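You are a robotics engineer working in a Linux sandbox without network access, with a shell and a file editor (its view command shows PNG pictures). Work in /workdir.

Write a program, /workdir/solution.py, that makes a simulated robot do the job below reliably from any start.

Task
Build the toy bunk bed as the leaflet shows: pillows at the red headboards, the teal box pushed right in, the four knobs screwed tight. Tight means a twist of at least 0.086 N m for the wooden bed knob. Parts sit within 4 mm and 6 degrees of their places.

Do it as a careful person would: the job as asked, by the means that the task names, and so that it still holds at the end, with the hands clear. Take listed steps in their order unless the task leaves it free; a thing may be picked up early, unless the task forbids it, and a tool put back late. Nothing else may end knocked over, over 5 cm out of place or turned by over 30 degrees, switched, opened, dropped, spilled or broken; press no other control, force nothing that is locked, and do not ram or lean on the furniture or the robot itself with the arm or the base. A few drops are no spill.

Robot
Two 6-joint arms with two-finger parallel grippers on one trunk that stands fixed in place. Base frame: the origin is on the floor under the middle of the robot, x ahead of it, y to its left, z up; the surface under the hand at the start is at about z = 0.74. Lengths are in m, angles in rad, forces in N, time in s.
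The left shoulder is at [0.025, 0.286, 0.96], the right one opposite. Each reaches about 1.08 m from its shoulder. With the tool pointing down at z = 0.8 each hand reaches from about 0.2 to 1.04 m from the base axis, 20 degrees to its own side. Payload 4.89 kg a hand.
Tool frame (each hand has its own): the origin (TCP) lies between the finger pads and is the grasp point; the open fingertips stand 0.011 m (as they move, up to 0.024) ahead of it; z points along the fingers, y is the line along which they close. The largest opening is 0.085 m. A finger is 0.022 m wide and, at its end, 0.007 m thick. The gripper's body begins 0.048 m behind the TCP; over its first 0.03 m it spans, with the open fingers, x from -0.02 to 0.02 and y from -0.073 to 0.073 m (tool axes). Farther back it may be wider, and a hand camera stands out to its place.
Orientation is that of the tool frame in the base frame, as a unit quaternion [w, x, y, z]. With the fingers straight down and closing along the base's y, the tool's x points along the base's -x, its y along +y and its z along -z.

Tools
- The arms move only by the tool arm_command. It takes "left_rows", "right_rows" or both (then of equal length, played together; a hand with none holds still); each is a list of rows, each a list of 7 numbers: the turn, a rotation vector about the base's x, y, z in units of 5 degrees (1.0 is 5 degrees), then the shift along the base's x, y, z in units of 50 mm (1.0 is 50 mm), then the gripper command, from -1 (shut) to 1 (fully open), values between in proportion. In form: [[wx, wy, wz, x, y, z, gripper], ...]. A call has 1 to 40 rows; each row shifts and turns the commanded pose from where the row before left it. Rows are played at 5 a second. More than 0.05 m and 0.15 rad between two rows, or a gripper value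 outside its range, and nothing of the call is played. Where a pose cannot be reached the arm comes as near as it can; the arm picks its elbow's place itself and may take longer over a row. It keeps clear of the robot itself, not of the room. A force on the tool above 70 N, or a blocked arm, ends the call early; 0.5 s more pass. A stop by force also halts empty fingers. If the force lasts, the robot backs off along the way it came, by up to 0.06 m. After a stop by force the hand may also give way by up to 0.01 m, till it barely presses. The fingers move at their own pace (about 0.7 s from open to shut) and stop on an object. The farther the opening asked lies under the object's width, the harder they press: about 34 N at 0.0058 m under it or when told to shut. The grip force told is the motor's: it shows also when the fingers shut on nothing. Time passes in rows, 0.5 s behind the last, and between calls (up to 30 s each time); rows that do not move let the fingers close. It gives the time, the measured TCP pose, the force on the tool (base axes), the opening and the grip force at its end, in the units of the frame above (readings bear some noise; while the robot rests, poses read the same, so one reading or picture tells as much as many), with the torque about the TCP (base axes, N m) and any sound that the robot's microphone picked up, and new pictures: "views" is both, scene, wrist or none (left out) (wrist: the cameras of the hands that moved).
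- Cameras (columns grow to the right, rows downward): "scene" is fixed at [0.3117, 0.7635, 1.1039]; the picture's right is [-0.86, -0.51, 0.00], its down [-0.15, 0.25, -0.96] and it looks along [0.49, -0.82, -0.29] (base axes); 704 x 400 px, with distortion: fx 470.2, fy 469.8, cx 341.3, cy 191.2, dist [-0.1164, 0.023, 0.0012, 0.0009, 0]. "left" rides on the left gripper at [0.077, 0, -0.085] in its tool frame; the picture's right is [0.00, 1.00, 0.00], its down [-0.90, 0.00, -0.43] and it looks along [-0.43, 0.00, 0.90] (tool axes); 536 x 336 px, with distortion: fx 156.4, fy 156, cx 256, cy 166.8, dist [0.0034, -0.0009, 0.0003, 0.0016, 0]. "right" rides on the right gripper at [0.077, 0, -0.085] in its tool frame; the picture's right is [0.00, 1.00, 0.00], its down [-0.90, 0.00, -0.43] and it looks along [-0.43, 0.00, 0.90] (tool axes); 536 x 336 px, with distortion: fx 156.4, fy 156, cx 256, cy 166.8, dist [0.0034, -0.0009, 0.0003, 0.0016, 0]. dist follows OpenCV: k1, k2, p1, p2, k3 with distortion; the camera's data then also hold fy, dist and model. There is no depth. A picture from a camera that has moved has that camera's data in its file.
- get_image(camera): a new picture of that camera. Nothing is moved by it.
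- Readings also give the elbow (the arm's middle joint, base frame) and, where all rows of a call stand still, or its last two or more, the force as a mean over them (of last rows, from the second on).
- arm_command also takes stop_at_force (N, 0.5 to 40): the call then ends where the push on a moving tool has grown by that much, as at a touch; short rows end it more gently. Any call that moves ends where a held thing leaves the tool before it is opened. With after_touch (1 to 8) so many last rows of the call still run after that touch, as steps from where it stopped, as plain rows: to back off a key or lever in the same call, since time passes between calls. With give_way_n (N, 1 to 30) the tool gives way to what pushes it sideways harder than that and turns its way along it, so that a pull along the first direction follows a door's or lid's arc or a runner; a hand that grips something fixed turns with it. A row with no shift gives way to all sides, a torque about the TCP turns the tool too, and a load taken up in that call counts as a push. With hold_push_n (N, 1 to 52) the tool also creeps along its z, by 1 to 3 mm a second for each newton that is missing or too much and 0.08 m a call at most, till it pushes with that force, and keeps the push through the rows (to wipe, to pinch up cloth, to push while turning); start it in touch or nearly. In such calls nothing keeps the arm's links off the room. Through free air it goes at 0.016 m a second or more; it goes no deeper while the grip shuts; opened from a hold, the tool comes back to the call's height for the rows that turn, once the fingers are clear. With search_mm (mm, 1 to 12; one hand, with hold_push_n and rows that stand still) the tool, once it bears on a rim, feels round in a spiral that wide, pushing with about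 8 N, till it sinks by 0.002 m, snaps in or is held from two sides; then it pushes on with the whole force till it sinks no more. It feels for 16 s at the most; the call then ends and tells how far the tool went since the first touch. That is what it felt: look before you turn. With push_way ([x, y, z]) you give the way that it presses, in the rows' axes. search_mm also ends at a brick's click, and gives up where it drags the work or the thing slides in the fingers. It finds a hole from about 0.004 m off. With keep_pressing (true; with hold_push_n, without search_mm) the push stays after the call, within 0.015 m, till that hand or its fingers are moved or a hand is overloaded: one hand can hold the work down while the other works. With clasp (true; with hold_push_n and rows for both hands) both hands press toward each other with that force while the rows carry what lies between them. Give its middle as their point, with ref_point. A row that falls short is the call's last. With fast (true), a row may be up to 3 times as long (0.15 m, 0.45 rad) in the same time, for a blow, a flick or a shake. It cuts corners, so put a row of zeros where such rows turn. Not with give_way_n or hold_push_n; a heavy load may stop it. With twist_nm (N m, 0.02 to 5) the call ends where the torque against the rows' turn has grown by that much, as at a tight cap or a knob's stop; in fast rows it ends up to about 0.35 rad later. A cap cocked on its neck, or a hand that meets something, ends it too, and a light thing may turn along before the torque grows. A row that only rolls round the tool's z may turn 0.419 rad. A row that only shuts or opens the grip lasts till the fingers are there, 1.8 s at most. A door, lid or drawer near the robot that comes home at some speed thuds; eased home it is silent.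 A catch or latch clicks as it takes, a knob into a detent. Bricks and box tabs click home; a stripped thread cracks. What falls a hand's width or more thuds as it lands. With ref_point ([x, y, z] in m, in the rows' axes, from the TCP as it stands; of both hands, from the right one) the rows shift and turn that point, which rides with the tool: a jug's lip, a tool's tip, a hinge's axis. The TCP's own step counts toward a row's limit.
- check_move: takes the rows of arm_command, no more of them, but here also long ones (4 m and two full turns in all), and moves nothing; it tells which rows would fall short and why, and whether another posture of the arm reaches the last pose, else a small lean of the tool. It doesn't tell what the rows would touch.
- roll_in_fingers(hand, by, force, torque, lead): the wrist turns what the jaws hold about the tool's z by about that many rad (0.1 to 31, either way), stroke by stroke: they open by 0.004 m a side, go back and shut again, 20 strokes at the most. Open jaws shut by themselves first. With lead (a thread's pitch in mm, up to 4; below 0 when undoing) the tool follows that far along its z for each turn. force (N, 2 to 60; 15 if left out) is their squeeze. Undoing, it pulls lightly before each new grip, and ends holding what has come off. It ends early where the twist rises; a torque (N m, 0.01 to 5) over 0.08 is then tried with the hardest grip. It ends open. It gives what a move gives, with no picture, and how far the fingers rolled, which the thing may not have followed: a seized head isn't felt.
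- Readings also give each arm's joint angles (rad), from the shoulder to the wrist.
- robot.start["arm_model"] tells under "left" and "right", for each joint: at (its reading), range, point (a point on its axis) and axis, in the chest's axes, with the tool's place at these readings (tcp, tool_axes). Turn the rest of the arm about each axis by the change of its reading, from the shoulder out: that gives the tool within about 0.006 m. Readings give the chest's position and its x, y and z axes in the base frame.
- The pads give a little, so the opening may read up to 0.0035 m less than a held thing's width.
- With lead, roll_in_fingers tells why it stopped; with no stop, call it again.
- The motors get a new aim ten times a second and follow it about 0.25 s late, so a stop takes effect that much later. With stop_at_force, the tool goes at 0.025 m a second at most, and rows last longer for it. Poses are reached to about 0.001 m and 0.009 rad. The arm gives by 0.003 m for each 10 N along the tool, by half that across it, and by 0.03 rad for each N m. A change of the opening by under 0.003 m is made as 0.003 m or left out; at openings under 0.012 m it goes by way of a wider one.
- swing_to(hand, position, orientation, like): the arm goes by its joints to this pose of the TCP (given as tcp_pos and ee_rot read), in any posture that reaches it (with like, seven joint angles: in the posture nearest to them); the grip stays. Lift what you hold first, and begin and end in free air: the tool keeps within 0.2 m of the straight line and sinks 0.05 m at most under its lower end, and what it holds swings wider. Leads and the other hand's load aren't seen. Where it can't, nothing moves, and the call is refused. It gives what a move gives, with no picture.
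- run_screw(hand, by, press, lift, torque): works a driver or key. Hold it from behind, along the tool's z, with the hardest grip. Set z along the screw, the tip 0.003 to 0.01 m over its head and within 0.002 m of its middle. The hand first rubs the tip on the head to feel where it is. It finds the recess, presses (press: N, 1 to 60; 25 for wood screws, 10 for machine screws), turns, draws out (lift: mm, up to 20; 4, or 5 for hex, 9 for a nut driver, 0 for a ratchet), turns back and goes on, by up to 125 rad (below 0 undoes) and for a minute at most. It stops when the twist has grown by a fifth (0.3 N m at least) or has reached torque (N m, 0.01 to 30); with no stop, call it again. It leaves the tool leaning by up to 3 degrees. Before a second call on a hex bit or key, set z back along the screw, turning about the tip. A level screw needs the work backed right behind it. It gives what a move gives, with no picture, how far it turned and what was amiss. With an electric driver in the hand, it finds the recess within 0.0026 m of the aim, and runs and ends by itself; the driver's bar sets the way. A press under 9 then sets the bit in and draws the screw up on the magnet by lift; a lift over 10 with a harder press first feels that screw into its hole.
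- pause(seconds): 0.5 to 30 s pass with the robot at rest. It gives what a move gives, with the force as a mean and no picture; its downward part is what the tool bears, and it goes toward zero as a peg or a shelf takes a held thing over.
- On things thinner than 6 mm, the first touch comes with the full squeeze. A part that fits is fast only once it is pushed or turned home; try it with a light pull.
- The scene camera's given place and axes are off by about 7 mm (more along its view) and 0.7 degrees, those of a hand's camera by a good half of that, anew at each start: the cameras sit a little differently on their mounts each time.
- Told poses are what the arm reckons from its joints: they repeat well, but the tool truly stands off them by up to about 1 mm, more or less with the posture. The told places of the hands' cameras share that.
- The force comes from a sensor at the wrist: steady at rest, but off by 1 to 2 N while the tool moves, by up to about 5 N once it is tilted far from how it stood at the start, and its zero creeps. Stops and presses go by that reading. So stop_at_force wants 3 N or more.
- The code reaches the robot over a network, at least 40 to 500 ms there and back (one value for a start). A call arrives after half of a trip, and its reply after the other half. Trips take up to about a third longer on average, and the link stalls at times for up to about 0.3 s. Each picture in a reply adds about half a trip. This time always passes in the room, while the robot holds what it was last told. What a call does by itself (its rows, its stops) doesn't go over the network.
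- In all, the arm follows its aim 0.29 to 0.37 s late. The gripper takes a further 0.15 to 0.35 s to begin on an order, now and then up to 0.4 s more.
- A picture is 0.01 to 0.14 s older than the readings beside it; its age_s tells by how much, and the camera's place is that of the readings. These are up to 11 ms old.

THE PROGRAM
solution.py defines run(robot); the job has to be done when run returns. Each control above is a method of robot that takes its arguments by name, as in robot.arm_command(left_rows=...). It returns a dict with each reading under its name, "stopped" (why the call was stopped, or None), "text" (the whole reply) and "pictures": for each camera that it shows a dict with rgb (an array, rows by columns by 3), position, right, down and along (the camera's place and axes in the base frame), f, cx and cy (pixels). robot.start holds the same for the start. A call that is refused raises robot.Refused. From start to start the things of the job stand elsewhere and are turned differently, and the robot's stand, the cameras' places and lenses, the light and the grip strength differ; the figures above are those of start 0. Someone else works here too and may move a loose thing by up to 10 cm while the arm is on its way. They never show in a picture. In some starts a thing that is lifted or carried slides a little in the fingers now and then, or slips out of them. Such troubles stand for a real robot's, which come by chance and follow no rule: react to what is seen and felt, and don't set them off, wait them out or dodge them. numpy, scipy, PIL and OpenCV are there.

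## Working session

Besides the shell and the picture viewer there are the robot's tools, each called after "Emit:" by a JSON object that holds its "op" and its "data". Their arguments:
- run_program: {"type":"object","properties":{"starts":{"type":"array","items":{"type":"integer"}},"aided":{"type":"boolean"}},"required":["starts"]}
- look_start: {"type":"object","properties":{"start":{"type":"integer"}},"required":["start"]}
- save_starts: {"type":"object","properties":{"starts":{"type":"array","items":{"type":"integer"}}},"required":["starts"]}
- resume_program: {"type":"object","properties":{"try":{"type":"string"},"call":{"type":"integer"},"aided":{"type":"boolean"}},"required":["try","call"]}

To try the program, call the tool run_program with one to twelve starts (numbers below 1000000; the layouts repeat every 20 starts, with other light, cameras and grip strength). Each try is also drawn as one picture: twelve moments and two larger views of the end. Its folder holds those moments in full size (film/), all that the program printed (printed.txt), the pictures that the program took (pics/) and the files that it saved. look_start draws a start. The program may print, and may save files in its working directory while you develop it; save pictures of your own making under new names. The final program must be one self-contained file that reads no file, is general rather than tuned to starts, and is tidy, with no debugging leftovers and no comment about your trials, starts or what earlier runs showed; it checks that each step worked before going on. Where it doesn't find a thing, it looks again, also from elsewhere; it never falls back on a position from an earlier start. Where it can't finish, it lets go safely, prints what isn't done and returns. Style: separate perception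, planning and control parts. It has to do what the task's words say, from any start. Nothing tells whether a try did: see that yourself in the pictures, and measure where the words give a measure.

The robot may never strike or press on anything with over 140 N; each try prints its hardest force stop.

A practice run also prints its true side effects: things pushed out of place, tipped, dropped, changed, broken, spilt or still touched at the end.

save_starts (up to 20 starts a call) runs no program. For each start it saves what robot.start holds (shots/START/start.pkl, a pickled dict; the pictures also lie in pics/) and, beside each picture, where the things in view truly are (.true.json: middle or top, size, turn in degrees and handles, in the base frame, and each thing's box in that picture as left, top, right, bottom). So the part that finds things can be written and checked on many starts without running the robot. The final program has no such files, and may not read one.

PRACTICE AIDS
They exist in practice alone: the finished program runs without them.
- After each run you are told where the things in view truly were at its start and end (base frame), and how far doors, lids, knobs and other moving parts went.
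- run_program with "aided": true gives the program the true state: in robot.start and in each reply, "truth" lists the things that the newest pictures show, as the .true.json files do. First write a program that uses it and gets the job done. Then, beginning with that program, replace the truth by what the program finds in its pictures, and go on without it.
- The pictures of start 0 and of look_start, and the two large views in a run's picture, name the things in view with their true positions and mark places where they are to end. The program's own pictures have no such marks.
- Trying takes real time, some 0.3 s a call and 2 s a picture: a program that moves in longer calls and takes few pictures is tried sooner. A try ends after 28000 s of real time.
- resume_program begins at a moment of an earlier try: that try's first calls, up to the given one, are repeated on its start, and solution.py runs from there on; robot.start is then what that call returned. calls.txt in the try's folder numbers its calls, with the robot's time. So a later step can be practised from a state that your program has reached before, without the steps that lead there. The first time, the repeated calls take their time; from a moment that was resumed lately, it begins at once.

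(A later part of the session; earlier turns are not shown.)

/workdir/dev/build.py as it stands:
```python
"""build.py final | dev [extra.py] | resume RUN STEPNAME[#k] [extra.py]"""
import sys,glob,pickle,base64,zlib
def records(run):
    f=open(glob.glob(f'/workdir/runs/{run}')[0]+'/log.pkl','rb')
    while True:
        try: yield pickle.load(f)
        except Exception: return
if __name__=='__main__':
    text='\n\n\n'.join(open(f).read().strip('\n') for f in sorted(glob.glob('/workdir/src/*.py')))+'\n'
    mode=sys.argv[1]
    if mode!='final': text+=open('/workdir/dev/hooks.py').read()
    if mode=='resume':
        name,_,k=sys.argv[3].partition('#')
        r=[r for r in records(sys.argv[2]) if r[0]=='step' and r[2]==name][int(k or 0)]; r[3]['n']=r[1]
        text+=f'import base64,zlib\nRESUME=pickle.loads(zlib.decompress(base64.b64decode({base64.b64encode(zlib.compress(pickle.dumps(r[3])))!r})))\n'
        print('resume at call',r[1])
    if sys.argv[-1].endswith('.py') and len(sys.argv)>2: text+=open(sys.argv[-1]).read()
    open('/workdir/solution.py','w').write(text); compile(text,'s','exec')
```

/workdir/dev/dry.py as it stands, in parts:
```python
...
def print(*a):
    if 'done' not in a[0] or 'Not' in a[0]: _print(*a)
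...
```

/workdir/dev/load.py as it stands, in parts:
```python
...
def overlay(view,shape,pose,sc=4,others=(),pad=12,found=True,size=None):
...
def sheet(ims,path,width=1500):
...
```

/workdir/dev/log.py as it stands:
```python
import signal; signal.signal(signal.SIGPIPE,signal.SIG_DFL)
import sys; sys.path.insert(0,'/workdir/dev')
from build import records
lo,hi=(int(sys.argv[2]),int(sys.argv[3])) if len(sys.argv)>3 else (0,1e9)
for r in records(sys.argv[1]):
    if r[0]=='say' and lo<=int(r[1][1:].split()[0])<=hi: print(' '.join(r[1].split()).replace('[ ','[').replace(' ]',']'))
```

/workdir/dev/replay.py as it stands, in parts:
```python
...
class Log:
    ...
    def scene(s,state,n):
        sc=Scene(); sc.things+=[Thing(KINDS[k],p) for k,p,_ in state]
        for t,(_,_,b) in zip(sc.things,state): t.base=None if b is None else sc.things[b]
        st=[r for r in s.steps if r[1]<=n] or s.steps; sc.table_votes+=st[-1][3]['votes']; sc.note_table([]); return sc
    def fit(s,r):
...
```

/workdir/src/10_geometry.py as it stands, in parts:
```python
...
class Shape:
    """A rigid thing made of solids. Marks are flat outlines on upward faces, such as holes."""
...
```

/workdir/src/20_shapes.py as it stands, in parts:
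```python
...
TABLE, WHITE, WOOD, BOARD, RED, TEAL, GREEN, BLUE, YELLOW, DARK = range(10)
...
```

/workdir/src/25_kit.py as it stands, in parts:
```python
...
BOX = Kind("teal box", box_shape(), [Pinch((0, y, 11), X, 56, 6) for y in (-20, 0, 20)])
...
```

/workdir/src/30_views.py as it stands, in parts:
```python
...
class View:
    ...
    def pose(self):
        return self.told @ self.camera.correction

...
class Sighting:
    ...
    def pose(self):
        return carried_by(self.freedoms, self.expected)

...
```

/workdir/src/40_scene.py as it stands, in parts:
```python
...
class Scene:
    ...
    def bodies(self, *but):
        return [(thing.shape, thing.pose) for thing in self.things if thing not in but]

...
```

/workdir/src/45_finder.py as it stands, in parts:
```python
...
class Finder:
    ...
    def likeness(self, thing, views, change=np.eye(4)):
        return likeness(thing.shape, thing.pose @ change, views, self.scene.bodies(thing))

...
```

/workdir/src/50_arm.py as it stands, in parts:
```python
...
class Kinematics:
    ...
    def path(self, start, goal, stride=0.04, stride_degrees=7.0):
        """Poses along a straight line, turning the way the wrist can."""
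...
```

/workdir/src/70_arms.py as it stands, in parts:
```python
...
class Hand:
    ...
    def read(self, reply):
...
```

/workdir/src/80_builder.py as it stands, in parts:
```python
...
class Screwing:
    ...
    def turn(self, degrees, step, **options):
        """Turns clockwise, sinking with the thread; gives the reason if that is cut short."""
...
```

Emit:
{"op": "run_program", "data": {"starts": [47,60,62,64,65,66,68,70], "aided": true}}

```text
start 47: the program ran to its end; ended at 1466 s after 584 calls; force stops 1, the hardest at 81 N; side effects: none; picture: runs/023_start47/film.png
truly, at the start (base frame, m): lower toy bunk middle [0.562, 0.006, 0.779], turned -30.0 degrees; upper toy bunk middle [0.69, 0.241, 0.765], turned -91.0 degrees; blue toy mattress middle [0.45, 0.294, 0.76], turned -51.0 degrees; yellow toy mattress middle [0.589, 0.242, 0.76], turned -91.0 degrees; toy bed post middle [0.713, -0.144, 0.81], turned -86.0 degrees; toy bed post middle [0.716, -0.192, 0.81], turned -86.0 degrees; toy bed post middle [0.719, -0.24, 0.81], turned -86.0 degrees; toy bed post middle [0.722, -0.288, 0.81], turned -86.0 degrees; long guard rail middle [0.645, -0.201, 0.775], turned -86.0 degrees; short guard rail middle [0.588, -0.18, 0.775], turned -86.0 degrees; toy ladder middle [0.663, -0.328, 0.83], turned -86.0 degrees; toy bed box middle [0.568, -0.321, 0.773], turned -86.0 degrees; wooden bed knob middle [0.47, -0.167, 0.782], turned -86.0 degrees; wooden bed knob middle [0.474, -0.227, 0.782], turned -86.0 degrees; wooden bed knob middle [0.478, -0.287, 0.782], turned -86.0 degrees; wooden bed knob middle [0.481, -0.347, 0.782], turned -86.0 degrees
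truly, at the end (base frame, m): lower toy bunk middle [0.491, 0.045, 0.779], turned -92.0 degrees; upper toy bunk middle [0.508, 0.05, 0.86], turned -86.0 degrees; blue toy mattress middle [0.499, 0.045, 0.79], turned -93.0 degrees; yellow toy mattress middle [0.589, 0.247, 0.76], turned -92.0 degrees; toy bed post middle [0.536, 0.132, 0.831], turned 178.0 degrees; toy bed post middle [0.53, -0.042, 0.831], turned 178.0 degrees; toy bed post middle [0.468, 0.131, 0.831], turned -2.0 degrees; toy bed post middle [0.681, -0.008, 0.805], turned -90.0 degrees; long guard rail middle [0.645, -0.201, 0.775], turned -86.0 degrees; short guard rail middle [0.588, -0.18, 0.775], turned -86.0 degrees; toy ladder middle [0.663, -0.328, 0.83], turned -86.0 degrees; toy bed box middle [0.488, 0.086, 0.75], turned -92.0 degrees; wooden bed knob middle [0.47, -0.167, 0.782], turned -86.0 degrees; wooden bed knob middle [0.474, -0.227, 0.782], turned -86.0 degrees; wooden bed knob middle [0.478, -0.287, 0.782], turned -86.0 degrees; wooden bed knob middle [0.481, -0.347, 0.782], turned -86.0 degrees
lower bunk: done
teal box: done
blue mattress: done
back head post: the post slipped out of the fingers; looking again
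back head post: done
back foot post: done
front head post: done
front foot post: done
upper bunk: the upper bunk slipped out of the fingers; looking again
upper bunk: the upper bunk didn't follow the finger; looking again
upper bunk: the upper bunk didn't follow the finger; looking again
back foot post: it has left its place
back foot post: the bed isn't where it was; looking again
back foot post: the bed isn't where it was; looking again
back foot post: the bed isn't where it was; looking again
back foot post: the bed isn't where it was; looking again
back foot post: the bed isn't where it was; looking again
Giving up: the back foot post could not be fitted. Not done: back foot post, upper bunk, back head knob, back foot knob, front head knob, front foot knob, yellow mattress, long rail, short rail, ladder.
sim 1466 s, cpu 704 s, calls 584

start 60: the program ran to its end; ended at 1509 s after 600 calls; force stops 0; side effects: none; picture: runs/023_start60/film.png
truly, at the start (base frame, m): lower toy bunk middle [0.822, 0.069, 0.779], turned -175.0 degrees; upper toy bunk middle [0.888, 0.291, 0.765], turned -86.0 degrees; blue toy mattress middle [0.665, 0.322, 0.76], turned -90.0 degrees; yellow toy mattress middle [0.787, 0.285, 0.76], turned -86.0 degrees; toy bed post middle [0.935, -0.095, 0.81], turned -99.0 degrees; toy bed post middle [0.927, -0.143, 0.81], turned -99.0 degrees; toy bed post middle [0.92, -0.19, 0.81], turned -99.0 degrees; toy bed post middle [0.912, -0.237, 0.81], turned -99.0 degrees; long guard rail middle [0.855, -0.136, 0.775], turned -99.0 degrees; short guard rail middle [0.805, -0.103, 0.775], turned -99.0 degrees; toy ladder middle [0.845, -0.264, 0.83], turned -99.0 degrees; toy bed box middle [0.754, -0.237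, 0.773], turned -99.0 degrees; wooden bed knob middle [0.692, -0.065, 0.782], turned -99.0 degrees; wooden bed knob middle [0.683, -0.124, 0.782], turned -99.0 degrees; wooden bed knob middle [0.674, -0.183, 0.782], turned -99.0 degrees; wooden bed knob middle [0.664, -0.243, 0.782], turned -99.0 degrees
truly, at the end (base frame, m): lower toy bunk middle [0.555, 0.031, 0.779], turned -90.0 degrees; upper toy bunk middle [0.563, 0.296, 0.756], turned -85.0 degrees; blue toy mattress middle [0.563, 0.031, 0.79], turned -90.0 degrees; yellow toy mattress middle [0.778, 0.312, 0.76], turned -93.0 degrees; toy bed post middle [0.597, 0.117, 0.831], turned -90.0 degrees; toy bed post middle [0.597, -0.055, 0.831], turned -179.0 degrees; toy bed post middle [0.529, 0.117, 0.831], turned -180.0 degrees; toy bed post middle [0.529, -0.055, 0.831], turned -90.0 degrees; long guard rail middle [0.855, -0.136, 0.775], turned -99.0 degrees; short guard rail middle [0.805, -0.103, 0.775], turned -99.0 degrees; toy ladder middle [0.845, -0.264, 0.83], turned -99.0 degrees; toy bed box middle [0.552, 0.07, 0.75], turned -91.0 degrees; wooden bed knob middle [0.692, -0.065, 0.782], turned -99.0 degrees; wooden bed knob middle [0.683, -0.124, 0.782], turned -99.0 degrees; wooden bed knob middle [0.674, -0.183, 0.782], turned -99.0 degrees; wooden bed knob middle [0.664, -0.243, 0.782], turned -99.0 degrees
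lower bunk: done
teal box: done
blue mattress: done
back head post: the post slipped out of the fingers; looking again
back head post: done
back foot post: done
front head post: done
front foot post: done
upper bunk: the upper bunk slipped out of the fingers; looking again
upper bunk: the upper bunk could not be taken; looking again
upper bunk: the upper bunk could not be taken; looking again
upper bunk: the upper bunk could not be taken; looking again
upper bunk: the upper bunk could not be taken; looking again
upper bunk: the upper bunk could not be taken; looking again
Giving up: the upper bunk could not be fitted. Not done: upper bunk, back head knob, back foot knob, front head knob, front foot knob, yellow mattress, long rail, short rail, ladder.
sim 1509 s, cpu 309 s, calls 600

start 62: the program ran to its end; ended at 1913 s after 726 calls; force stops 0; side effects: none; picture: runs/023_start62/film.png
truly, at the start (base frame, m): lower toy bunk middle [0.638, 0.042, 0.779], turned -5.0 degrees; upper toy bunk middle [0.693, 0.295, 0.765], turned -90.0 degrees; blue toy mattress middle [0.442, 0.305, 0.759], turned 135.0 degrees; yellow toy mattress middle [0.592, 0.295, 0.76], turned -90.0 degrees; toy bed post middle [0.734, -0.096, 0.81], turned -92.0 degrees; toy bed post middle [0.732, -0.144, 0.81], turned -92.0 degrees; toy bed post middle [0.73, -0.192, 0.81], turned -92.0 degrees; toy bed post middle [0.728, -0.24, 0.81], turned -92.0 degrees; long guard rail middle [0.66, -0.146, 0.775], turned -92.0 degrees; short guard rail middle [0.606, -0.119, 0.775], turned -92.0 degrees; toy ladder middle [0.665, -0.274, 0.83], turned -92.0 degrees; toy bed box middle [0.571, -0.257, 0.773], turned -92.0 degrees; wooden bed knob middle [0.49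, -0.094, 0.782], turned -92.0 degrees; wooden bed knob middle [0.488, -0.154, 0.782], turned -92.0 degrees; wooden bed knob middle [0.485, -0.214, 0.782], turned -92.0 degrees; wooden bed knob middle [0.483, -0.274, 0.782], turned -92.0 degrees
truly, at the end (base frame, m): lower toy bunk middle [0.515, 0.06, 0.779], turned -91.0 degrees; upper toy bunk middle [0.524, 0.06, 0.884], turned -90.0 degrees; blue toy mattress middle [0.523, 0.06, 0.79], turned -91.0 degrees; yellow toy mattress middle [0.523, 0.06, 0.892], turned -90.0 degrees; toy bed post middle [0.558, 0.145, 0.831], turned 177.0 degrees; toy bed post middle [0.556, -0.027, 0.831], turned 177.0 degrees; toy bed post middle [0.491, 0.146, 0.831], turned 177.0 degrees; toy bed post middle [0.488, -0.026, 0.831], turned -94.0 degrees; long guard rail middle [0.56, 0.059, 0.898], turned 90.0 degrees; short guard rail middle [0.487, 0.09, 0.898], turned -91.0 degrees; toy ladder middle [0.472, 0.014, 0.827], turned -90.0 degrees; toy bed box middle [0.512, 0.1, 0.75], turned -91.0 degrees; wooden bed knob middle [0.558, 0.145, 0.905], turned 83.0 degrees; wooden bed knob middle [0.556, -0.027, 0.905], turned 10.0 degrees; wooden bed knob middle [0.491, 0.146, 0.905], turned 36.0 degrees; wooden bed knob middle [0.488, -0.026, 0.905], turned 7.0 degrees
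lower bunk: done
teal box: done
blue mattress: done
back head post: the post slipped out of the fingers; looking again
back head post: done
back foot post: done
front head post: done
front foot post: done
upper bunk: the upper bunk slipped out of the fingers; looking again
upper bunk: done
back head knob: the knob slipped out of the fingers; looking again
back head knob: done
back foot knob: done
front head knob: done
front foot knob: done
yellow mattress: done
long rail: done
short rail: the short rail slipped out of the fingers; looking again
short rail: done
ladder: done
The bunk bed is built.
sim 1913 s, cpu 176 s, calls 726

start 64: the program ran to its end; ended at 1347 s after 606 calls; force stops 0; side effects: none; picture: runs/023_start64/film.png
truly, at the start (base frame, m): lower toy bunk middle [0.759, 0.041, 0.779], turned -15.0 degrees; upper toy bunk middle [0.781, 0.284, 0.765], turned -85.0 degrees; blue toy mattress middle [0.549, 0.331, 0.76], turned 103.0 degrees; yellow toy mattress middle [0.68, 0.275, 0.76], turned -85.0 degrees; toy bed post middle [0.836, -0.123, 0.81], turned -94.0 degrees; toy bed post middle [0.832, -0.171, 0.81], turned -94.0 degrees; toy bed post middle [0.829, -0.219, 0.81], turned -94.0 degrees; toy bed post middle [0.825, -0.267, 0.81], turned -94.0 degrees; long guard rail middle [0.76, -0.171, 0.775], turned -94.0 degrees; short guard rail middle [0.707, -0.142, 0.775], turned -94.0 degrees; toy ladder middle [0.761, -0.299, 0.83], turned -94.0 degrees; toy bed box middle [0.668, -0.279, 0.773], turned -94.0 degrees; wooden bed knob middle [0.592, -0.114, 0.782], turned -94.0 degrees; wooden bed knob middle [0.588, -0.173, 0.782], turned -94.0 degrees; wooden bed knob middle [0.583, -0.233, 0.782], turned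 -94.0 degrees; wooden bed knob middle [0.579, -0.293, 0.782], turned -94.0 degrees
truly, at the end (base frame, m): lower toy bunk middle [0.459, 0.021, 0.779], turned -89.0 degrees; upper toy bunk middle [0.742, 0.059, 0.756], turned -120.0 degrees; blue toy mattress middle [0.468, 0.022, 0.79], turned -90.0 degrees; yellow toy mattress middle [0.681, 0.276, 0.76], turned -84.0 degrees; toy bed post middle [0.501, 0.108, 0.831], turned -180.0 degrees; toy bed post middle [0.502, -0.064, 0.831], turned -180.0 degrees; toy bed post middle [0.433, 0.107, 0.831], turned -179.0 degrees; toy bed post middle [0.434, -0.065, 0.831], turned -89.0 degrees; long guard rail middle [0.76, -0.171, 0.775], turned -94.0 degrees; short guard rail middle [0.707, -0.142, 0.775], turned -94.0 degrees; toy ladder middle [0.761, -0.299, 0.83], turned -94.0 degrees; wooden bed knob middle [0.592, -0.114, 0.782], turned -94.0 degrees; wooden bed knob middle [0.588, -0.173, 0.782], turned -94.0 degrees; wooden bed knob middle [0.583, -0.233, 0.782], turned -94.0 degrees; wooden bed knob middle [0.579, -0.293, 0.782], turned -94.0 degrees; plain toy board middle [0.693, 0.278, 0.744], turned -84.0 degrees
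lower bunk: done
teal box: done
blue mattress: done
back head post: the post slipped out of the fingers; looking again
back head post: done
back foot post: done
front head post: done
front foot post: done
upper bunk: the upper bunk slipped out of the fingers; looking again
upper bunk: the upper bunk could not be taken; looking again
upper bunk: the upper bunk could not be taken; looking again
upper bunk: the upper bunk could not be taken; looking again
upper bunk: the upper bunk could not be taken; looking again
upper bunk: the upper bunk could not be taken; looking again
Giving up: the upper bunk could not be fitted. Not done: upper bunk, back head knob, back foot knob, front head knob, front foot knob, yellow mattress, long rail, short rail, ladder.
sim 1347 s, cpu 285 s, calls 606

start 65: the program ran to its end; ended at 1709 s after 709 calls; force stops 2, the hardest at 91 N; side effects: none; picture: runs/023_start65/film.png
truly, at the start (base frame, m): lower toy bunk middle [0.62, 0.158, 0.779], turned -174.0 degrees; upper toy bunk middle [0.683, 0.373, 0.765], turned -90.0 degrees; blue toy mattress middle [0.457, 0.417, 0.76], turned -62.0 degrees; yellow toy mattress middle [0.582, 0.373, 0.76], turned -90.0 degrees; toy bed post middle [0.729, -0.061, 0.81], turned -104.0 degrees; toy bed post middle [0.717, -0.107, 0.81], turned -104.0 degrees; toy bed post middle [0.705, -0.154, 0.81], turned -104.0 degrees; toy bed post middle [0.693, -0.2, 0.81], turned -104.0 degrees; long guard rail middle [0.646, -0.094, 0.775], turned -104.0 degrees; short guard rail middle [0.599, -0.057, 0.775], turned -104.0 degrees; toy ladder middle [0.624, -0.221, 0.83], turned -104.0 degrees; toy bed box middle [0.536, -0.185, 0.773], turned -104.0 degrees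; wooden bed knob middle [0.49, -0.009, 0.782], turned -104.0 degrees; wooden bed knob middle [0.475, -0.067, 0.782], turned -104.0 degrees; wooden bed knob middle [0.461, -0.125, 0.782], turned -104.0 degrees; wooden bed knob middle [0.446, -0.183, 0.782], turned -104.0 degrees
truly, at the end (base frame, m): lower toy bunk middle [0.431, 0.099, 0.789], turned -138.0 degrees; upper toy bunk middle [0.508, 0.171, 0.756], turned 158.0 degrees; blue toy mattress middle [0.436, 0.09, 0.8], turned -138.0 degrees; yellow toy mattress middle [0.582, 0.373, 0.76], turned -90.0 degrees; toy bed post middle [0.519, 0.12, 0.85], turned -48.0 degrees; toy bed post middle [0.317, 0.118, 0.768], turned 42.0 degrees; toy bed post middle [0.473, 0.171, 0.85], turned 132.0 degrees; toy bed post middle [0.346, 0.057, 0.831], turned -138.0 degrees; long guard rail middle [0.646, -0.095, 0.775], turned -104.0 degrees; short guard rail middle [0.598, -0.057, 0.775], turned -104.0 degrees; toy ladder middle [0.624, -0.221, 0.83], turned -104.0 degrees; toy bed box middle [0.641, 0.129, 0.75], turned -133.0 degrees; wooden bed knob middle [0.49, -0.009, 0.782], turned -104.0 degrees; wooden bed knob middle [0.475, -0.067, 0.782], turned -104.0 degrees; wooden bed knob middle [0.461, -0.125, 0.782], turned -104.0 degrees; wooden bed knob middle [0.446, -0.184, 0.782], turned -104.0 degrees
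lower bunk: done
teal box: done
blue mattress: done
back head post: the post slipped out of the fingers; looking again
back head post: done
back foot post: done
front head post: done
front foot post: done
upper bunk: the upper bunk slipped out of the fingers; looking again
upper bunk: no hand can get at the upper bunk as it lies; looking again
back foot post: it has left its place
front foot post: it has left its place
back foot post: done
front foot post: done
upper bunk: a move was stopped: stopped in row 16 (left hand): the force on the tool passed its limit at 70 N (the readings are from after the stop); the commanded pose is now the measured one; looking again
back head post: it has left its place
front head post: it has left its place
back foot post: it has left its place
back head post: done
back foot post: the fingers didn't close on the post; looking again
back foot post: the bed isn't where it was; looking again
teal box: it has left its place
teal box: no hand can get at the teal box as it lies; looking again
blue mattress: it has left its place
teal box: no hand can get at the teal box as it lies; looking again
teal box: no hand can get at the teal box as it lies; looking again
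teal box: no hand can get at the teal box as it lies; looking again
teal box: no hand can get at the teal box as it lies; looking again
Giving up: the teal box could not be fitted. Not done: teal box, blue mattress, back foot post, front head post, upper bunk, back head knob, back foot knob, front head knob, front foot knob, yellow mattress, long rail, short rail, ladder.
sim 1709 s, cpu 812 s, calls 709

start 66: the program ran to its end; ended at 833 s after 278 calls; force stops 0; side effects: none; picture: runs/023_start66/film.png
truly, at the start (base frame, m): lower toy bunk middle [0.728, 0.073, 0.779], turned -166.0 degrees; upper toy bunk middle [0.832, 0.325, 0.765], turned -89.0 degrees; blue toy mattress middle [0.603, 0.383, 0.76], turned -88.0 degrees; yellow toy mattress middle [0.731, 0.323, 0.76], turned -89.0 degrees; toy bed post middle [0.881, -0.077, 0.81], turned -89.0 degrees; toy bed post middle [0.882, -0.125, 0.81], turned -89.0 degrees; toy bed post middle [0.883, -0.173, 0.81], turned -89.0 degrees; toy bed post middle [0.883, -0.221, 0.81], turned -89.0 degrees; long guard rail middle [0.81, -0.13, 0.775], turned -89.0 degrees; short guard rail middle [0.755, -0.106, 0.775], turned -89.0 degrees; toy ladder middle [0.822, -0.258, 0.83], turned -89.0 degrees; toy bed box middle [0.727, -0.246, 0.773], turned -89.0 degrees; wooden bed knob middle [0.637, -0.088, 0.782], turned -89.0 degrees; wooden bed knob middle [0.638, -0.148, 0.782], turned -89.0 degrees; wooden bed knob middle [0.639, -0.208, 0.782], turned -89.0 degrees; wooden bed knob middle [0.64, -0.268, 0.782], turned -89.0 degrees
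truly, at the end (base frame, m): lower toy bunk middle [0.517, 0.03, 0.779], turned -95.0 degrees; upper toy bunk middle [0.832, 0.325, 0.765], turned -89.0 degrees; blue toy mattress middle [0.603, 0.383, 0.76], turned -88.0 degrees; yellow toy mattress middle [0.731, 0.323, 0.76], turned -89.0 degrees; toy bed post middle [0.881, -0.077, 0.81], turned -89.0 degrees; toy bed post middle [0.882, -0.125, 0.81], turned -89.0 degrees; toy bed post middle [0.883, -0.173, 0.81], turned -89.0 degrees; toy bed post middle [0.883, -0.221, 0.81], turned -89.0 degrees; long guard rail middle [0.81, -0.13, 0.775], turned -89.0 degrees; short guard rail middle [0.755, -0.106, 0.775], turned -89.0 degrees; toy ladder middle [0.822, -0.258, 0.83], turned -89.0 degrees; toy bed box middle [0.505, 0.071, 0.75], turned 88.0 degrees; wooden bed knob middle [0.637, -0.088, 0.782], turned -89.0 degrees; wooden bed knob middle [0.638, -0.148, 0.782], turned -89.0 degrees; wooden bed knob middle [0.639, -0.208, 0.782], turned -89.0 degrees; wooden bed knob middle [0.64, -0.268, 0.782], turned -89.0 degrees
lower bunk: done
teal box: the box doesn't go right in; looking again
teal box: no hand can get at the teal box as it lies; looking again
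teal box: no hand can get at the teal box as it lies; looking again
teal box: the teal box didn't follow the finger; looking again
teal box: no hand can get at the teal box as it lies; looking again
teal box: no hand can get at the teal box as it lies; looking again
Giving up: the teal box could not be fitted. Not done: teal box, blue mattress, back head post, back foot post, front head post, front foot post, upper bunk, back head knob, back foot knob, front head knob, front foot knob, yellow mattress, long rail, short rail, ladder.
sim 833 s, cpu 327 s, calls 278

start 68: the program ran to its end; ended at 2399 s after 705 calls; force stops 0; side effects: none; picture: runs/023_start68/film.png
truly, at the start (base frame, m): lower toy bunk middle [0.575, -0.025, 0.779], turned -62.0 degrees; upper toy bunk middle [0.679, 0.27, 0.765], turned -83.0 degrees; blue toy mattress middle [0.444, 0.167, 0.759], turned 150.0 degrees; yellow toy mattress middle [0.579, 0.258, 0.76], turned -83.0 degrees; toy bed post middle [0.712, -0.178, 0.81], turned -87.0 degrees; toy bed post middle [0.714, -0.226, 0.81], turned -87.0 degrees; toy bed post middle [0.717, -0.274, 0.81], turned -87.0 degrees; toy bed post middle [0.719, -0.322, 0.81], turned -87.0 degrees; long guard rail middle [0.643, -0.234, 0.775], turned -87.0 degrees; short guard rail middle [0.586, -0.212, 0.775], turned -87.0 degrees; toy ladder middle [0.659, -0.362, 0.83], turned -87.0 degrees; toy bed box middle [0.564, -0.353, 0.773], turned -87.0 degrees; wooden bed knob middle [0.469, -0.197, 0.782], turned -87.0 degrees; wooden bed knob middle [0.471, -0.257, 0.782], turned -87.0 degrees; wooden bed knob middle [0.474, -0.317, 0.782], turned -87.0 degrees; wooden bed knob middle [0.477, -0.377, 0.782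], turned -87.0 degrees
truly, at the end (base frame, m): lower toy bunk middle [0.627, 0.006, 0.779], turned -72.0 degrees; upper toy bunk middle [0.634, 0.017, 0.861], turned -82.0 degrees; blue toy mattress middle [0.634, 0.007, 0.79], turned -72.0 degrees; yellow toy mattress middle [0.579, 0.258, 0.76], turned -83.0 degrees; toy bed post middle [0.643, 0.103, 0.831], turned 108.0 degrees; toy bed post middle [0.38, 0.018, 0.805], turned 180.0 degrees; toy bed post middle [0.577, 0.081, 0.831], turned 18.0 degrees; toy bed post middle [0.469, -0.06, 0.805], turned -90.0 degrees; long guard rail middle [0.643, -0.234, 0.775], turned -87.0 degrees; short guard rail middle [0.586, -0.212, 0.775], turned -87.0 degrees; toy ladder middle [0.659, -0.362, 0.83], turned -87.0 degrees; toy bed box middle [0.613, 0.042, 0.75], turned -72.0 degrees; wooden bed knob middle [0.469, -0.197, 0.782], turned -87.0 degrees; wooden bed knob middle [0.471, -0.257, 0.782], turned -87.0 degrees; wooden bed knob middle [0.474, -0.317, 0.782], turned -87.0 degrees; wooden bed knob middle [0.477, -0.377, 0.782], turned -87.0 degrees
lower bunk: done
teal box: done
blue mattress: done
back head post: the post slipped out of the fingers; looking again
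back head post: done
back foot post: done
front head post: done
front foot post: done
upper bunk: the upper bunk slipped out of the fingers; looking again
upper bunk: the upper bunk didn't follow the finger; looking again
upper bunk: the upper bunk isn't where it was; looking again
back foot post: it has left its place
front foot post: it has left its place
back foot post: the bed isn't where it was; looking again
back foot post: the bed isn't where it was; looking again
back foot post: the bed isn't where it was; looking again
back foot post: the bed isn't where it was; looking again
back foot post: the bed isn't where it was; looking again
Giving up: the back foot post could not be fitted. Not done: back foot post, front foot post, upper bunk, back head knob, back foot knob, front head knob, front foot knob, yellow mattress, long rail, short rail, ladder.
sim 2399 s, cpu 962 s, calls 705

start 70: the program ran to its end; ended at 1739 s after 781 calls; force stops 0; side effects: none; picture: runs/023_start70/film.png
truly, at the start (base frame, m): lower toy bunk middle [0.678, 0.08, 0.779], turned 156.0 degrees; upper toy bunk middle [0.743, 0.358, 0.765], turned -88.0 degrees; blue toy mattress middle [0.493, 0.295, 0.759], turned 137.0 degrees; yellow toy mattress middle [0.642, 0.355, 0.76], turned -88.0 degrees; toy bed post middle [0.783, -0.071, 0.81], turned -95.0 degrees; toy bed post middle [0.779, -0.119, 0.81], turned -95.0 degrees; toy bed post middle [0.774, -0.167, 0.81], turned -95.0 degrees; toy bed post middle [0.77, -0.215, 0.81], turned -95.0 degrees; long guard rail middle [0.707, -0.118, 0.775], turned -95.0 degrees; short guard rail middle [0.654, -0.088, 0.775], turned -95.0 degrees; toy ladder middle [0.705, -0.246, 0.83], turned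 -95.0 degrees; toy bed box middle [0.612, -0.224, 0.773], turned -95.0 degrees; wooden bed knob middle [0.539, -0.057, 0.782], turned -95.0 degrees; wooden bed knob middle [0.534, -0.117, 0.782], turned -95.0 degrees; wooden bed knob middle [0.529, -0.177, 0.782], turned -95.0 degrees; wooden bed knob middle [0.523, -0.236, 0.782], turned -95.0 degrees
truly, at the end (base frame, m): lower toy bunk middle [0.404, 0.026, 0.779], turned -91.0 degrees; upper toy bunk middle [0.413, 0.027, 0.884], turned -91.0 degrees; blue toy mattress middle [0.412, 0.027, 0.79], turned -91.0 degrees; yellow toy mattress middle [0.414, 0.026, 0.892], turned -91.0 degrees; toy bed post middle [0.448, 0.112, 0.831], turned 177.0 degrees; toy bed post middle [0.445, -0.06, 0.831], turned 177.0 degrees; toy bed post middle [0.38, 0.113, 0.831], turned -94.0 degrees; toy bed post middle [0.377, -0.059, 0.831], turned -93.0 degrees; long guard rail middle [0.45, 0.026, 0.898], turned 89.0 degrees; short guard rail middle [0.377, 0.057, 0.898], turned 89.0 degrees; toy ladder middle [0.361, -0.019, 0.827], turned -91.0 degrees; wooden bed knob middle [0.448, 0.112, 0.905], turned -107.0 degrees; wooden bed knob middle [0.445, -0.06, 0.905], turned 4.0 degrees; wooden bed knob middle [0.38, 0.113, 0.905], turned 32.0 degrees; wooden bed knob middle [0.377, -0.059, 0.905], turned 85.0 degrees; drilled toy board middle [0.653, -0.158, 0.751], turned -95.0 degrees
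lower bunk: done
teal box: done
blue mattress: done
back head post: the post slipped out of the fingers; looking again
back head post: done
back foot post: done
front head post: done
front foot post: done
upper bunk: the upper bunk slipped out of the fingers; looking again
upper bunk: done
back head knob: the knob slipped out of the fingers; looking again
back head knob: done
back foot knob: done
front head knob: done
front foot knob: done
yellow mattress: done
long rail: done
short rail: the short rail slipped out of the fingers; looking again
short rail: done
ladder: done
The bunk bed is built.
sim 1739 s, cpu 208 s, calls 781
```

```bash
cd /workdir && export OMP_NUM_THREADS=1 && for r in runs/023*; do python3 dev/log.py $(basename $r) > $r/log.txt; done; grep -v ' > ' runs/023_start66/log.txt | grep -E "teal|TROUBLE" | head -14 | cut -c1-160; cat > dev/x1.py <<'EOF'
exec(open('/workdir/dev/replay.py').read())
L=Log('023_start66'); ims=[]
for r in [r for r in L.fits if r[5][r[3]][0]=='teal box'][:7]:
    f,t,views,h=L.fit(r); t.pose=t.after
    print(r[1],r[2],f.likeness(t,views),f.likeness(t,views,turn(Z,180)))
    if len(ims)<4 or r[2]=='follow_drawer': ims+=[overlay(v,t.shape,t.after,size=(330,300),pad=20) for v in views]
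sheet(ims,'v/a.png',1100)
EOF
python3 dev/x1.py
```

```text
[39 86s] STEP teal box
[39 86s] PICK teal box right at [3.2 -0. -0. -3.] to [42.4 0. -0.1 137.4] tool [0. -20. 25.] open 62
[43 97s] locate teal box True like 0.63 moved [0.9 1.1] tilt 1.0 err [7.8 -0.7 0.1] yaw 179.6 truetilt 0 0.0s
[45 101s] locate teal box True like 0.56 moved [0.7 1.9] tilt 1.0 err [8.3 -0.3 0.2] yaw 179.4 truetilt 0 0.1s
[53 116s] follow_load teal box True like 0.44 moved [1.4 0.7] tilt 0.7 err [-9.1 -0.1 -0.] yaw 179.8 truetilt 1 2.1s
[56 120s] follow_load teal box True like 0.54 moved [2.4 0.8] tilt 0.8 err [-10.2 0.1 -1.8] yaw 180.0 truetilt 1 0.1s
[59 122s] follow_load teal box True like 0.52 moved [0.3 0.1] tilt 0.2 err [-10.3 -0.5 -2.1] yaw 179.5 truetilt 1 2.2s
[64 131s] follow_load teal box True like 0.40 moved [2.4 1.2] tilt 1.3 err [-7.8 -0.5 -1.] yaw 179.8 truetilt 1 2.0s
[71 151s] follow_drawer teal box True like 0.39 moved [0.9 1.2] tilt 0.3 err [-8.6 -0.4 -0.3] yaw 179.4 truetilt 0 0.7s
[78 164s] follow_drawer teal box True like 0.35 moved [7.1 0.2] tilt 0.2 err [-9.9 -0.2 -0.4] yaw 179.2 truetilt 0 0.7s
[85 176s] follow_drawer teal box True like 0.38 moved [6.2 0.2] tilt 0.2 err [-9. -0.4 -0.5] yaw 179.4 truetilt 0 0.7s
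[92 187s] follow_drawer teal box True like 0.37 moved [6.1 0.6] tilt 0.2 err [-8.6 -0.6 -0.5] yaw 179.4 truetilt 0 0.7s
[96 196s] TROUBLE the box doesn't go right in
[113 221s] suspect teal box like 0.47 tilt 80 [487.2 72.3 733.1] err [-17.8 2.3 -16.9] yaw 151.1 truetilt 0 10.1s
43 locate 0.6337450984304263 0.6720077010420531
45 locate 0.5585651751184796 0.6273926318809282
53 follow_load 0.43587725052613707 0.5179065935066862
56 follow_load 0.5361474575706652 0.6111981665748747
59 follow_load 0.5228492746884892 0.5996022417257395
64 follow_load 0.3951143368160787 0.6574144284943841
71 follow_drawer 0.38976375362757426 0.5982220276579757
```

View /workdir/v/a.png

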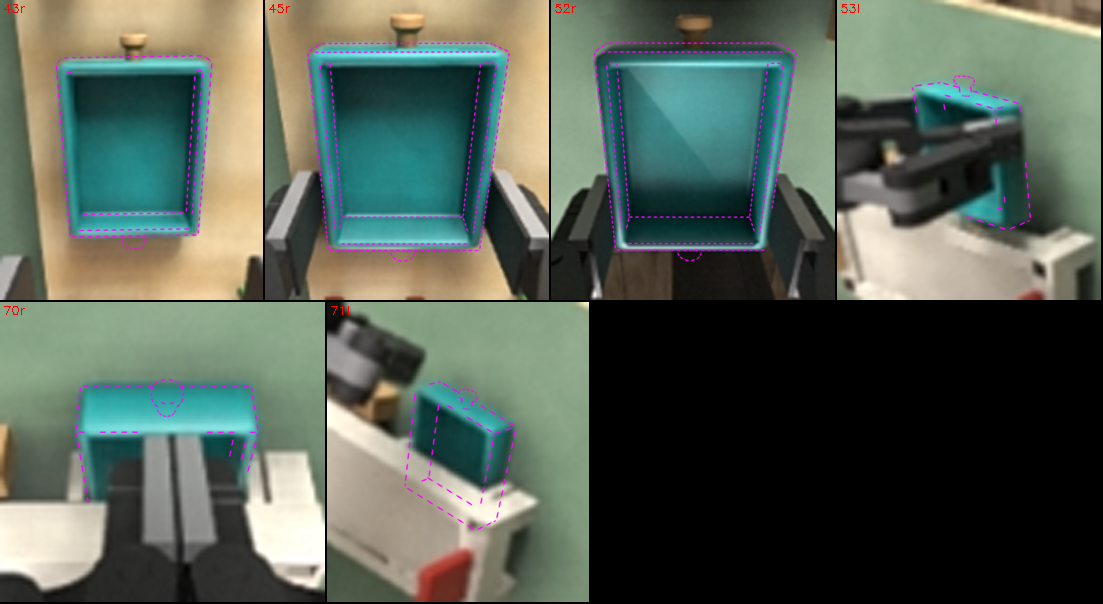

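```bash
cd /workdir && export OMP_NUM_THREADS=1 && sed -n '/^class Solid/,$p' src/10_geometry.py | grep -vE '^\s*$' | head -120; sed -n '1,/^def lower_bunk_shape/p;/^def mattress_shape/,/^def box_shape/p' src/20_shapes.py | grep -vE '^\s*$'; cat > dev/x1.py <<'EOF'
exec(open('/workdir/dev/replay.py').read())
H=Shape([s for s in BOX.shape.solids if s.paint==WOOD]); T=Shape([s for s in BOX.shape.solids if s.paint!=WOOD])
for d in sorted(glob.glob('/workdir/runs/02[23]*')):
  L=Log(os.path.basename(d)); out=[]
  for r in [r for r in L.fits if r[5][r[3]][0]=='teal box'][:6]:
    f,t,views,h=L.fit(r); t.pose=t.after; o=f.scene.bodies(t)+[(T,t.pose)]
    out.append('%.2f/%.2f'%(likeness(H,t.pose,views,o),likeness(H,t.pose@turn(Z,180),views,o)))
  print(d[-2:],*out)
EOF
python3 dev/x1.py
```

```text
class Solid:
    """A convex body of one paint: the hull of points given in millimetres."""
    def __init__(self, points, paint):
        self.points = np.asarray(points, float) * MM
        self.paint = paint
        hull = ConvexHull(self.points)
        self.planes = hull.equations[np.unique(hull.equations.round(5), axis=0, return_index=True)[1]]
        self.facets, self.facet_normals = hull.simplices, hull.equations[:, :3]
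        facet, corner = np.nonzero(hull.neighbors > np.arange(len(hull.simplices))[:, None])
        normals = np.stack([self.facet_normals[facet], self.facet_normals[hull.neighbors[facet, corner]]], 1)
        ends = np.stack([hull.simplices[facet, (corner + 1) % 3], hull.simplices[facet, (corner + 2) % 3]], 1)
        bent = (normals[:, 0] * normals[:, 1]).sum(1) < 0.9999
        self.edges, self.edge_normals = ends[bent], normals[bent]
        self.low, self.high = self.points.min(0), self.points.max(0)
        self.middle = (self.low + self.high) / 2
        self.radius = norm(self.points - self.middle, axis=1).max()
    def cast(self, origin, rays):
        """Where unit rays from one origin enter the body (inf for a miss) and the normal there."""
        depth, normal = np.full(len(rays), np.inf), np.zeros((len(rays), 3))
        to_middle = self.middle - origin
        near = np.flatnonzero(to_middle @ to_middle - (rays @ to_middle) ** 2 < self.radius ** 2)
        if len(near):
            slope = rays[near] @ self.planes[:, :3].T
            slope[np.abs(slope) < 1e-9] = 1e-9
            reach = -(self.planes[:, :3] @ origin + self.planes[:, 3]) / slope
            entries = np.where(slope < 0, reach, -np.inf)
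            entry = entries.max(1)
            hit = (entry > 0) & (entry < np.where(slope > 0, reach, np.inf).min(1))
            depth[near[hit]] = entry[hit]
            normal[near[hit]] = self.planes[entries[hit].argmax(1), :3]
        return depth, normal
    def sweeps(self, points, way, margin):
        """Whether the body comes within a margin of any point as it moves off along a unit vector."""
        offsets = points - self.middle
        points = points[(offsets ** 2).sum(1) - (offsets @ way) ** 2 < (self.radius + margin) ** 2]
        slope = self.planes[:, :3] @ way
        slope[np.abs(slope) < 1e-9] = 1e-9
        reach = (points @ self.planes[:, :3].T + self.planes[:, 3] - margin) / slope
        return bool((reach[:, slope > 0].max(1, initial=0) < reach[:, slope < 0].min(1)).any())
    def at(self, pose):
        return Solid(transform(pose, self.points) / MM, self.paint)
class Shape:
    """A rigid thing made of solids. Marks are flat outlines on upward faces, such as holes."""
    def __init__(self, solids, marks=()):
        self.solids, self.marks = list(solids), list(marks)
        bodies = self.solids + self.marks
        first = np.cumsum([0] + [len(body.points) for body in bodies])
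        self.points = np.vstack([body.points for body in bodies])
        self.edges = np.vstack([body.edges + start for body, start in zip(bodies, first)])
        self.edge_normals = np.vstack([body.edge_normals for body in bodies])
        self.on_mark = self.edges[:, 0] >= first[len(self.solids)]
        self.sharp = ((self.edge_normals[:, 0] * self.edge_normals[:, 1]).sum(1) < 0.6) & ~self.on_mark
        self.low, self.high = self.points.min(0), self.points.max(0)
        self.middle = (self.low + self.high) / 2
        self.radius = norm(self.points - self.middle, axis=1).max()
        self.corners = self.points[ConvexHull(self.points).vertices]
    def cast(self, origin, rays):
        """Depth, normal and paint (-1 for a miss) that unit rays from one origin meet first."""
        depth, normal = np.full(len(rays), np.inf), np.zeros((len(rays), 3))
        paint = np.full(len(rays), -1)
        for body in self.solids + self.marks:
            body_depth, body_normal = body.cast(origin, rays)
            nearer = body_depth < depth + (4 * MM if body in self.marks else 0)
            depth[nearer], normal[nearer], paint[nearer] = body_depth[nearer], body_normal[nearer], body.paint
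        return depth, normal, paint
    def gap(self, points):
        """A lower bound of each point's distance from the shape; negative inside."""
        return np.min([(points @ s.planes[:, :3].T + s.planes[:, 3]).max(1) for s in self.solids], axis=0)
    @cached_property
    def skin(self):
        """Points spread evenly over the outer surface, with their normals and paints."""
        random = np.random.default_rng(0)
        triangles = np.vstack([s.points[s.facets] for s in self.solids])
        normals = np.vstack([s.facet_normals for s in self.solids])
        paints = np.concatenate([np.full(len(s.facets), s.paint) for s in self.solids])
        areas = norm(np.cross(triangles[:, 1] - triangles[:, 0], triangles[:, 2] - triangles[:, 0]), axis=1) / 2
        count = int(np.clip(areas.sum() / (3 * MM) ** 2, 500, 4000))
        chosen = random.choice(len(areas), count, p=areas / areas.sum())
        points = (triangles[chosen] * random.dirichlet(np.ones(3), count)[:, :, None]).sum(1)
        outer = self.gap(points + 0.3 * MM * normals[chosen]) > 0
        return points[outer], normals[chosen][outer], paints[chosen][outer]
    def bottom(self, pose):
        return transform(pose, self.corners)[:, 2].min()
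    def top(self, pose):
        return transform(pose, self.corners)[:, 2].max()
    def settled(self, down):
        """The pose in which the shape rests on the plane z = 0 with about that side down, its middle over the origin."""
        planes = ConvexHull(self.corners).equations
        centre = self.skin[0].mean(0)
        feet = centre - planes[:, :3] * (planes[:, :3] @ centre + planes[:, 3])[:, None]
        steady = planes[(feet @ planes[:, :3].T + planes[:, 3]).max(1) < 1e-6, :3]
        rotation = Rotation.align_vectors([-Z], [steady[(steady @ down).argmax()]])[0].as_matrix()
        pose = frame(-rotation @ self.middle, rotation)
        return raised(pose, -self.bottom(pose))
def span(extent):
    """A pair of limits; a single number stands for plus and minus that much."""
    return (-extent, extent) if np.isscalar(extent) else tuple(sorted(extent))
def block(x, y, z, paint, rounding=0.0):
    """A box between the given limits, its edges optionally rounded."""
    corners = np.array(list(product(span(x), span(y), span(z))), float)
    if not rounding:
        return Solid(corners, paint)
    outward = np.sign(corners - corners.mean(0))
    octant = unit(np.array([(2, 0, 0), (0, 2, 0), (0, 0, 2), (1, 1, 1)] + list(permutations((0, 1, 1.732)))))
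    return Solid((corners[:, None] + outward[:, None] * rounding * (octant - 1)).reshape(-1, 3), paint)
def lathe(profile, paint, place=None, sides=16):
    """A convex body of revolution about z from (radius, height) pairs, set at a place."""
    angles = np.arange(sides) * 2 * np.pi / sides
    swell = 2 / (1 + np.cos(np.pi / sides))
    points = [(swell * r * np.cos(a), swell * r * np.sin(a), z) for r, z in profile for a in angles]
    return Solid(points if place is None else transform(place, np.array(points) * MM) / MM, paint)
def tenon(x, half, z, chamfer, paint):
    """An upright square pin with a chamfered lower end."""
    levels = [(half - chamfer, z[0]), (half, z[0] + chamfer), (half, z[1])]
    return Solid([(x + i * r, j * r, height) for r, height in levels for i, j in product((-1, 1), repeat=2)], paint)
def square_hole(x, y, z, half):
    return block((x - half, x + half), (y - half, y + half), (z, z + 0.02), DARK)
def round_hole(x, y, z, radius):
    return lathe([(radius, z), (radius, z + 0.02)], DARK, shift(x, y), sides=12)
# ======================================================================================
# The shapes of the kit and of the hand, in millimetres
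#
# Bunks and mattresses: x from head to foot, y from the front to the back, z up from the underside.
# ======================================================================================
TABLE, WHITE, WOOD, BOARD, RED, TEAL, GREEN, BLUE, YELLOW, DARK = range(10)
POST_HOLES = [(x, y) for y in (34, -34) for x in (-86, 86)]
LOWER_TOP, UPPER_TOP, RECESS_DEPTH = 43.3, 17.3, 5
POST_TENON, POST_SHOULDER, POST_LENGTH = 17.5, 101.5, 130
RAIL_PEG, LADDER_FOOT, STEP_TOP = 11, 16, 19.3
KNOB_BALL, KNOB_RADIUS = 28, 11
def tray(outer, inner, bottom, floor, top, paint):
    """A floor with four walls; outer and inner are half sizes."""
    return ([block(*outer, (bottom, floor), paint)]
            + [block(outer[0], (s * inner[1], s * outer[1]), (floor, top), paint) for s in (-1, 1)]
            + [block((s * inner[0], s * outer[0]), inner[1], (floor, top), paint) for s in (-1, 1)])
def bunk_frame(bottom, top, head_top, foot_top):
    return tray((95, 43), (76, 31), bottom, top - RECESS_DEPTH, top, WHITE) + [
        block((-90, -82), 20, (top - 2, head_top), RED, 2), block((82, 90), 20, (top - 2, foot_top), WOOD, 2)]
def lower_bunk_shape():
def mattress_shape(paint):
    return Shape([block(74.5, 29.5, (0, 15.5), paint, 2.5), block((-69, -40.5), 23, (13, 22.3), WHITE, 2.5)])
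def post_shape():
    dowel = lathe([(3.8, POST_SHOULDER), (3.8, POST_LENGTH - 1.5), (2.6, POST_LENGTH)], WOOD)
    return Shape([tenon(0, 4.9, (0, POST_TENON), 1.5, WOOD), block(7.9, 7.9, (POST_TENON, POST_SHOULDER), WHITE), dowel])
def rail_shape(half_span):
    pegs = [lathe([(1.9, 0), (2.9, 1.2), (2.9, RAIL_PEG)], WOOD, shift(x), 12) for x in span(half_span)]
    stiles = [block((x - 4, x + 4), 4, (RAIL_PEG, 47), GREEN) for x in span(half_span)]
    bars = [block(half_span - 4, 3.8, z, GREEN) for z in ((20.6, 26), (35, 46))]
    return Shape(pegs + stiles + bars)
def ladder_shape():
    rungs = [block(16, 3.2, (z - 2.8, z + 2.8), WOOD) for z in range(39, 160, 23)]
    return Shape([tenon(x, 3.9, (0, 166), 1.2, RED) for x in (-20, 20)] + rungs)
def knob_shape():
    ball = [(KNOB_RADIUS * np.sin(a), KNOB_BALL + KNOB_RADIUS * np.cos(a)) for a in np.radians(range(8, 150, 15))]
    return Shape([lathe([(7.9, 0), (7.9, 21)], WOOD), lathe(ball, WOOD, sides=20)])
def box_shape():
38 0.52/0.00 0.59/0.00 0.45/0.00 0.43/0.00 0.13/0.00 0.10/0.00
39 0.17/0.01 0.36/0.00 0.31/0.00 0.33/0.00 0.00/0.00 0.23/0.00
41 0.31/0.00 0.43/0.00 0.63/0.00 0.63/0.00 0.24/0.00 0.18/0.00
43 0.29/0.02 0.51/0.01 0.28/0.00 0.10/0.00 0.17/0.00 0.30/0.00
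47 0.21/0.02 0.20/0.02 0.19/0.02 0.36/0.01 0.20/0.00 0.22/0.00
49 0.55/0.00 0.50/0.00 0.26/0.00 0.23/0.00 0.20/0.00 0.17/0.00
53 0.32/0.01 0.55/0.02 0.22/0.00 0.17/0.00 0.46/0.00 0.65/0.00
57 0.56/0.00 0.67/0.00 0.26/0.00 0.30/0.00 0.14/0.00 0.11/0.00
47 0.64/0.01 0.61/0.01 0.17/0.00 0.21/0.00 0.18/0.00 0.16/0.00
60 0.35/0.01 0.69/0.00 0.23/0.00 0.24/0.00 0.23/0.00 0.21/0.00
62 0.25/0.00 0.22/0.00 0.50/0.01 0.48/0.01 0.62/0.00 0.33/0.00
64 0.56/0.01 0.60/0.00 0.22/0.00 0.22/0.00 0.24/0.00 0.16/0.00
65 0.17/0.01 0.62/0.00 0.27/0.00 0.30/0.00 0.33/0.00 0.14/0.00
66 0.04/0.32 0.06/0.52 0.00/0.16 0.00/0.18 0.00/0.16 0.00/0.00
68 0.50/0.00 0.57/0.00 0.19/0.00 0.13/0.00 0.16/0.00 0.16/0.00
70 0.07/0.03 0.53/0.00 0.57/0.00 0.63/0.00 0.57/0.00 0.62/0.00
```

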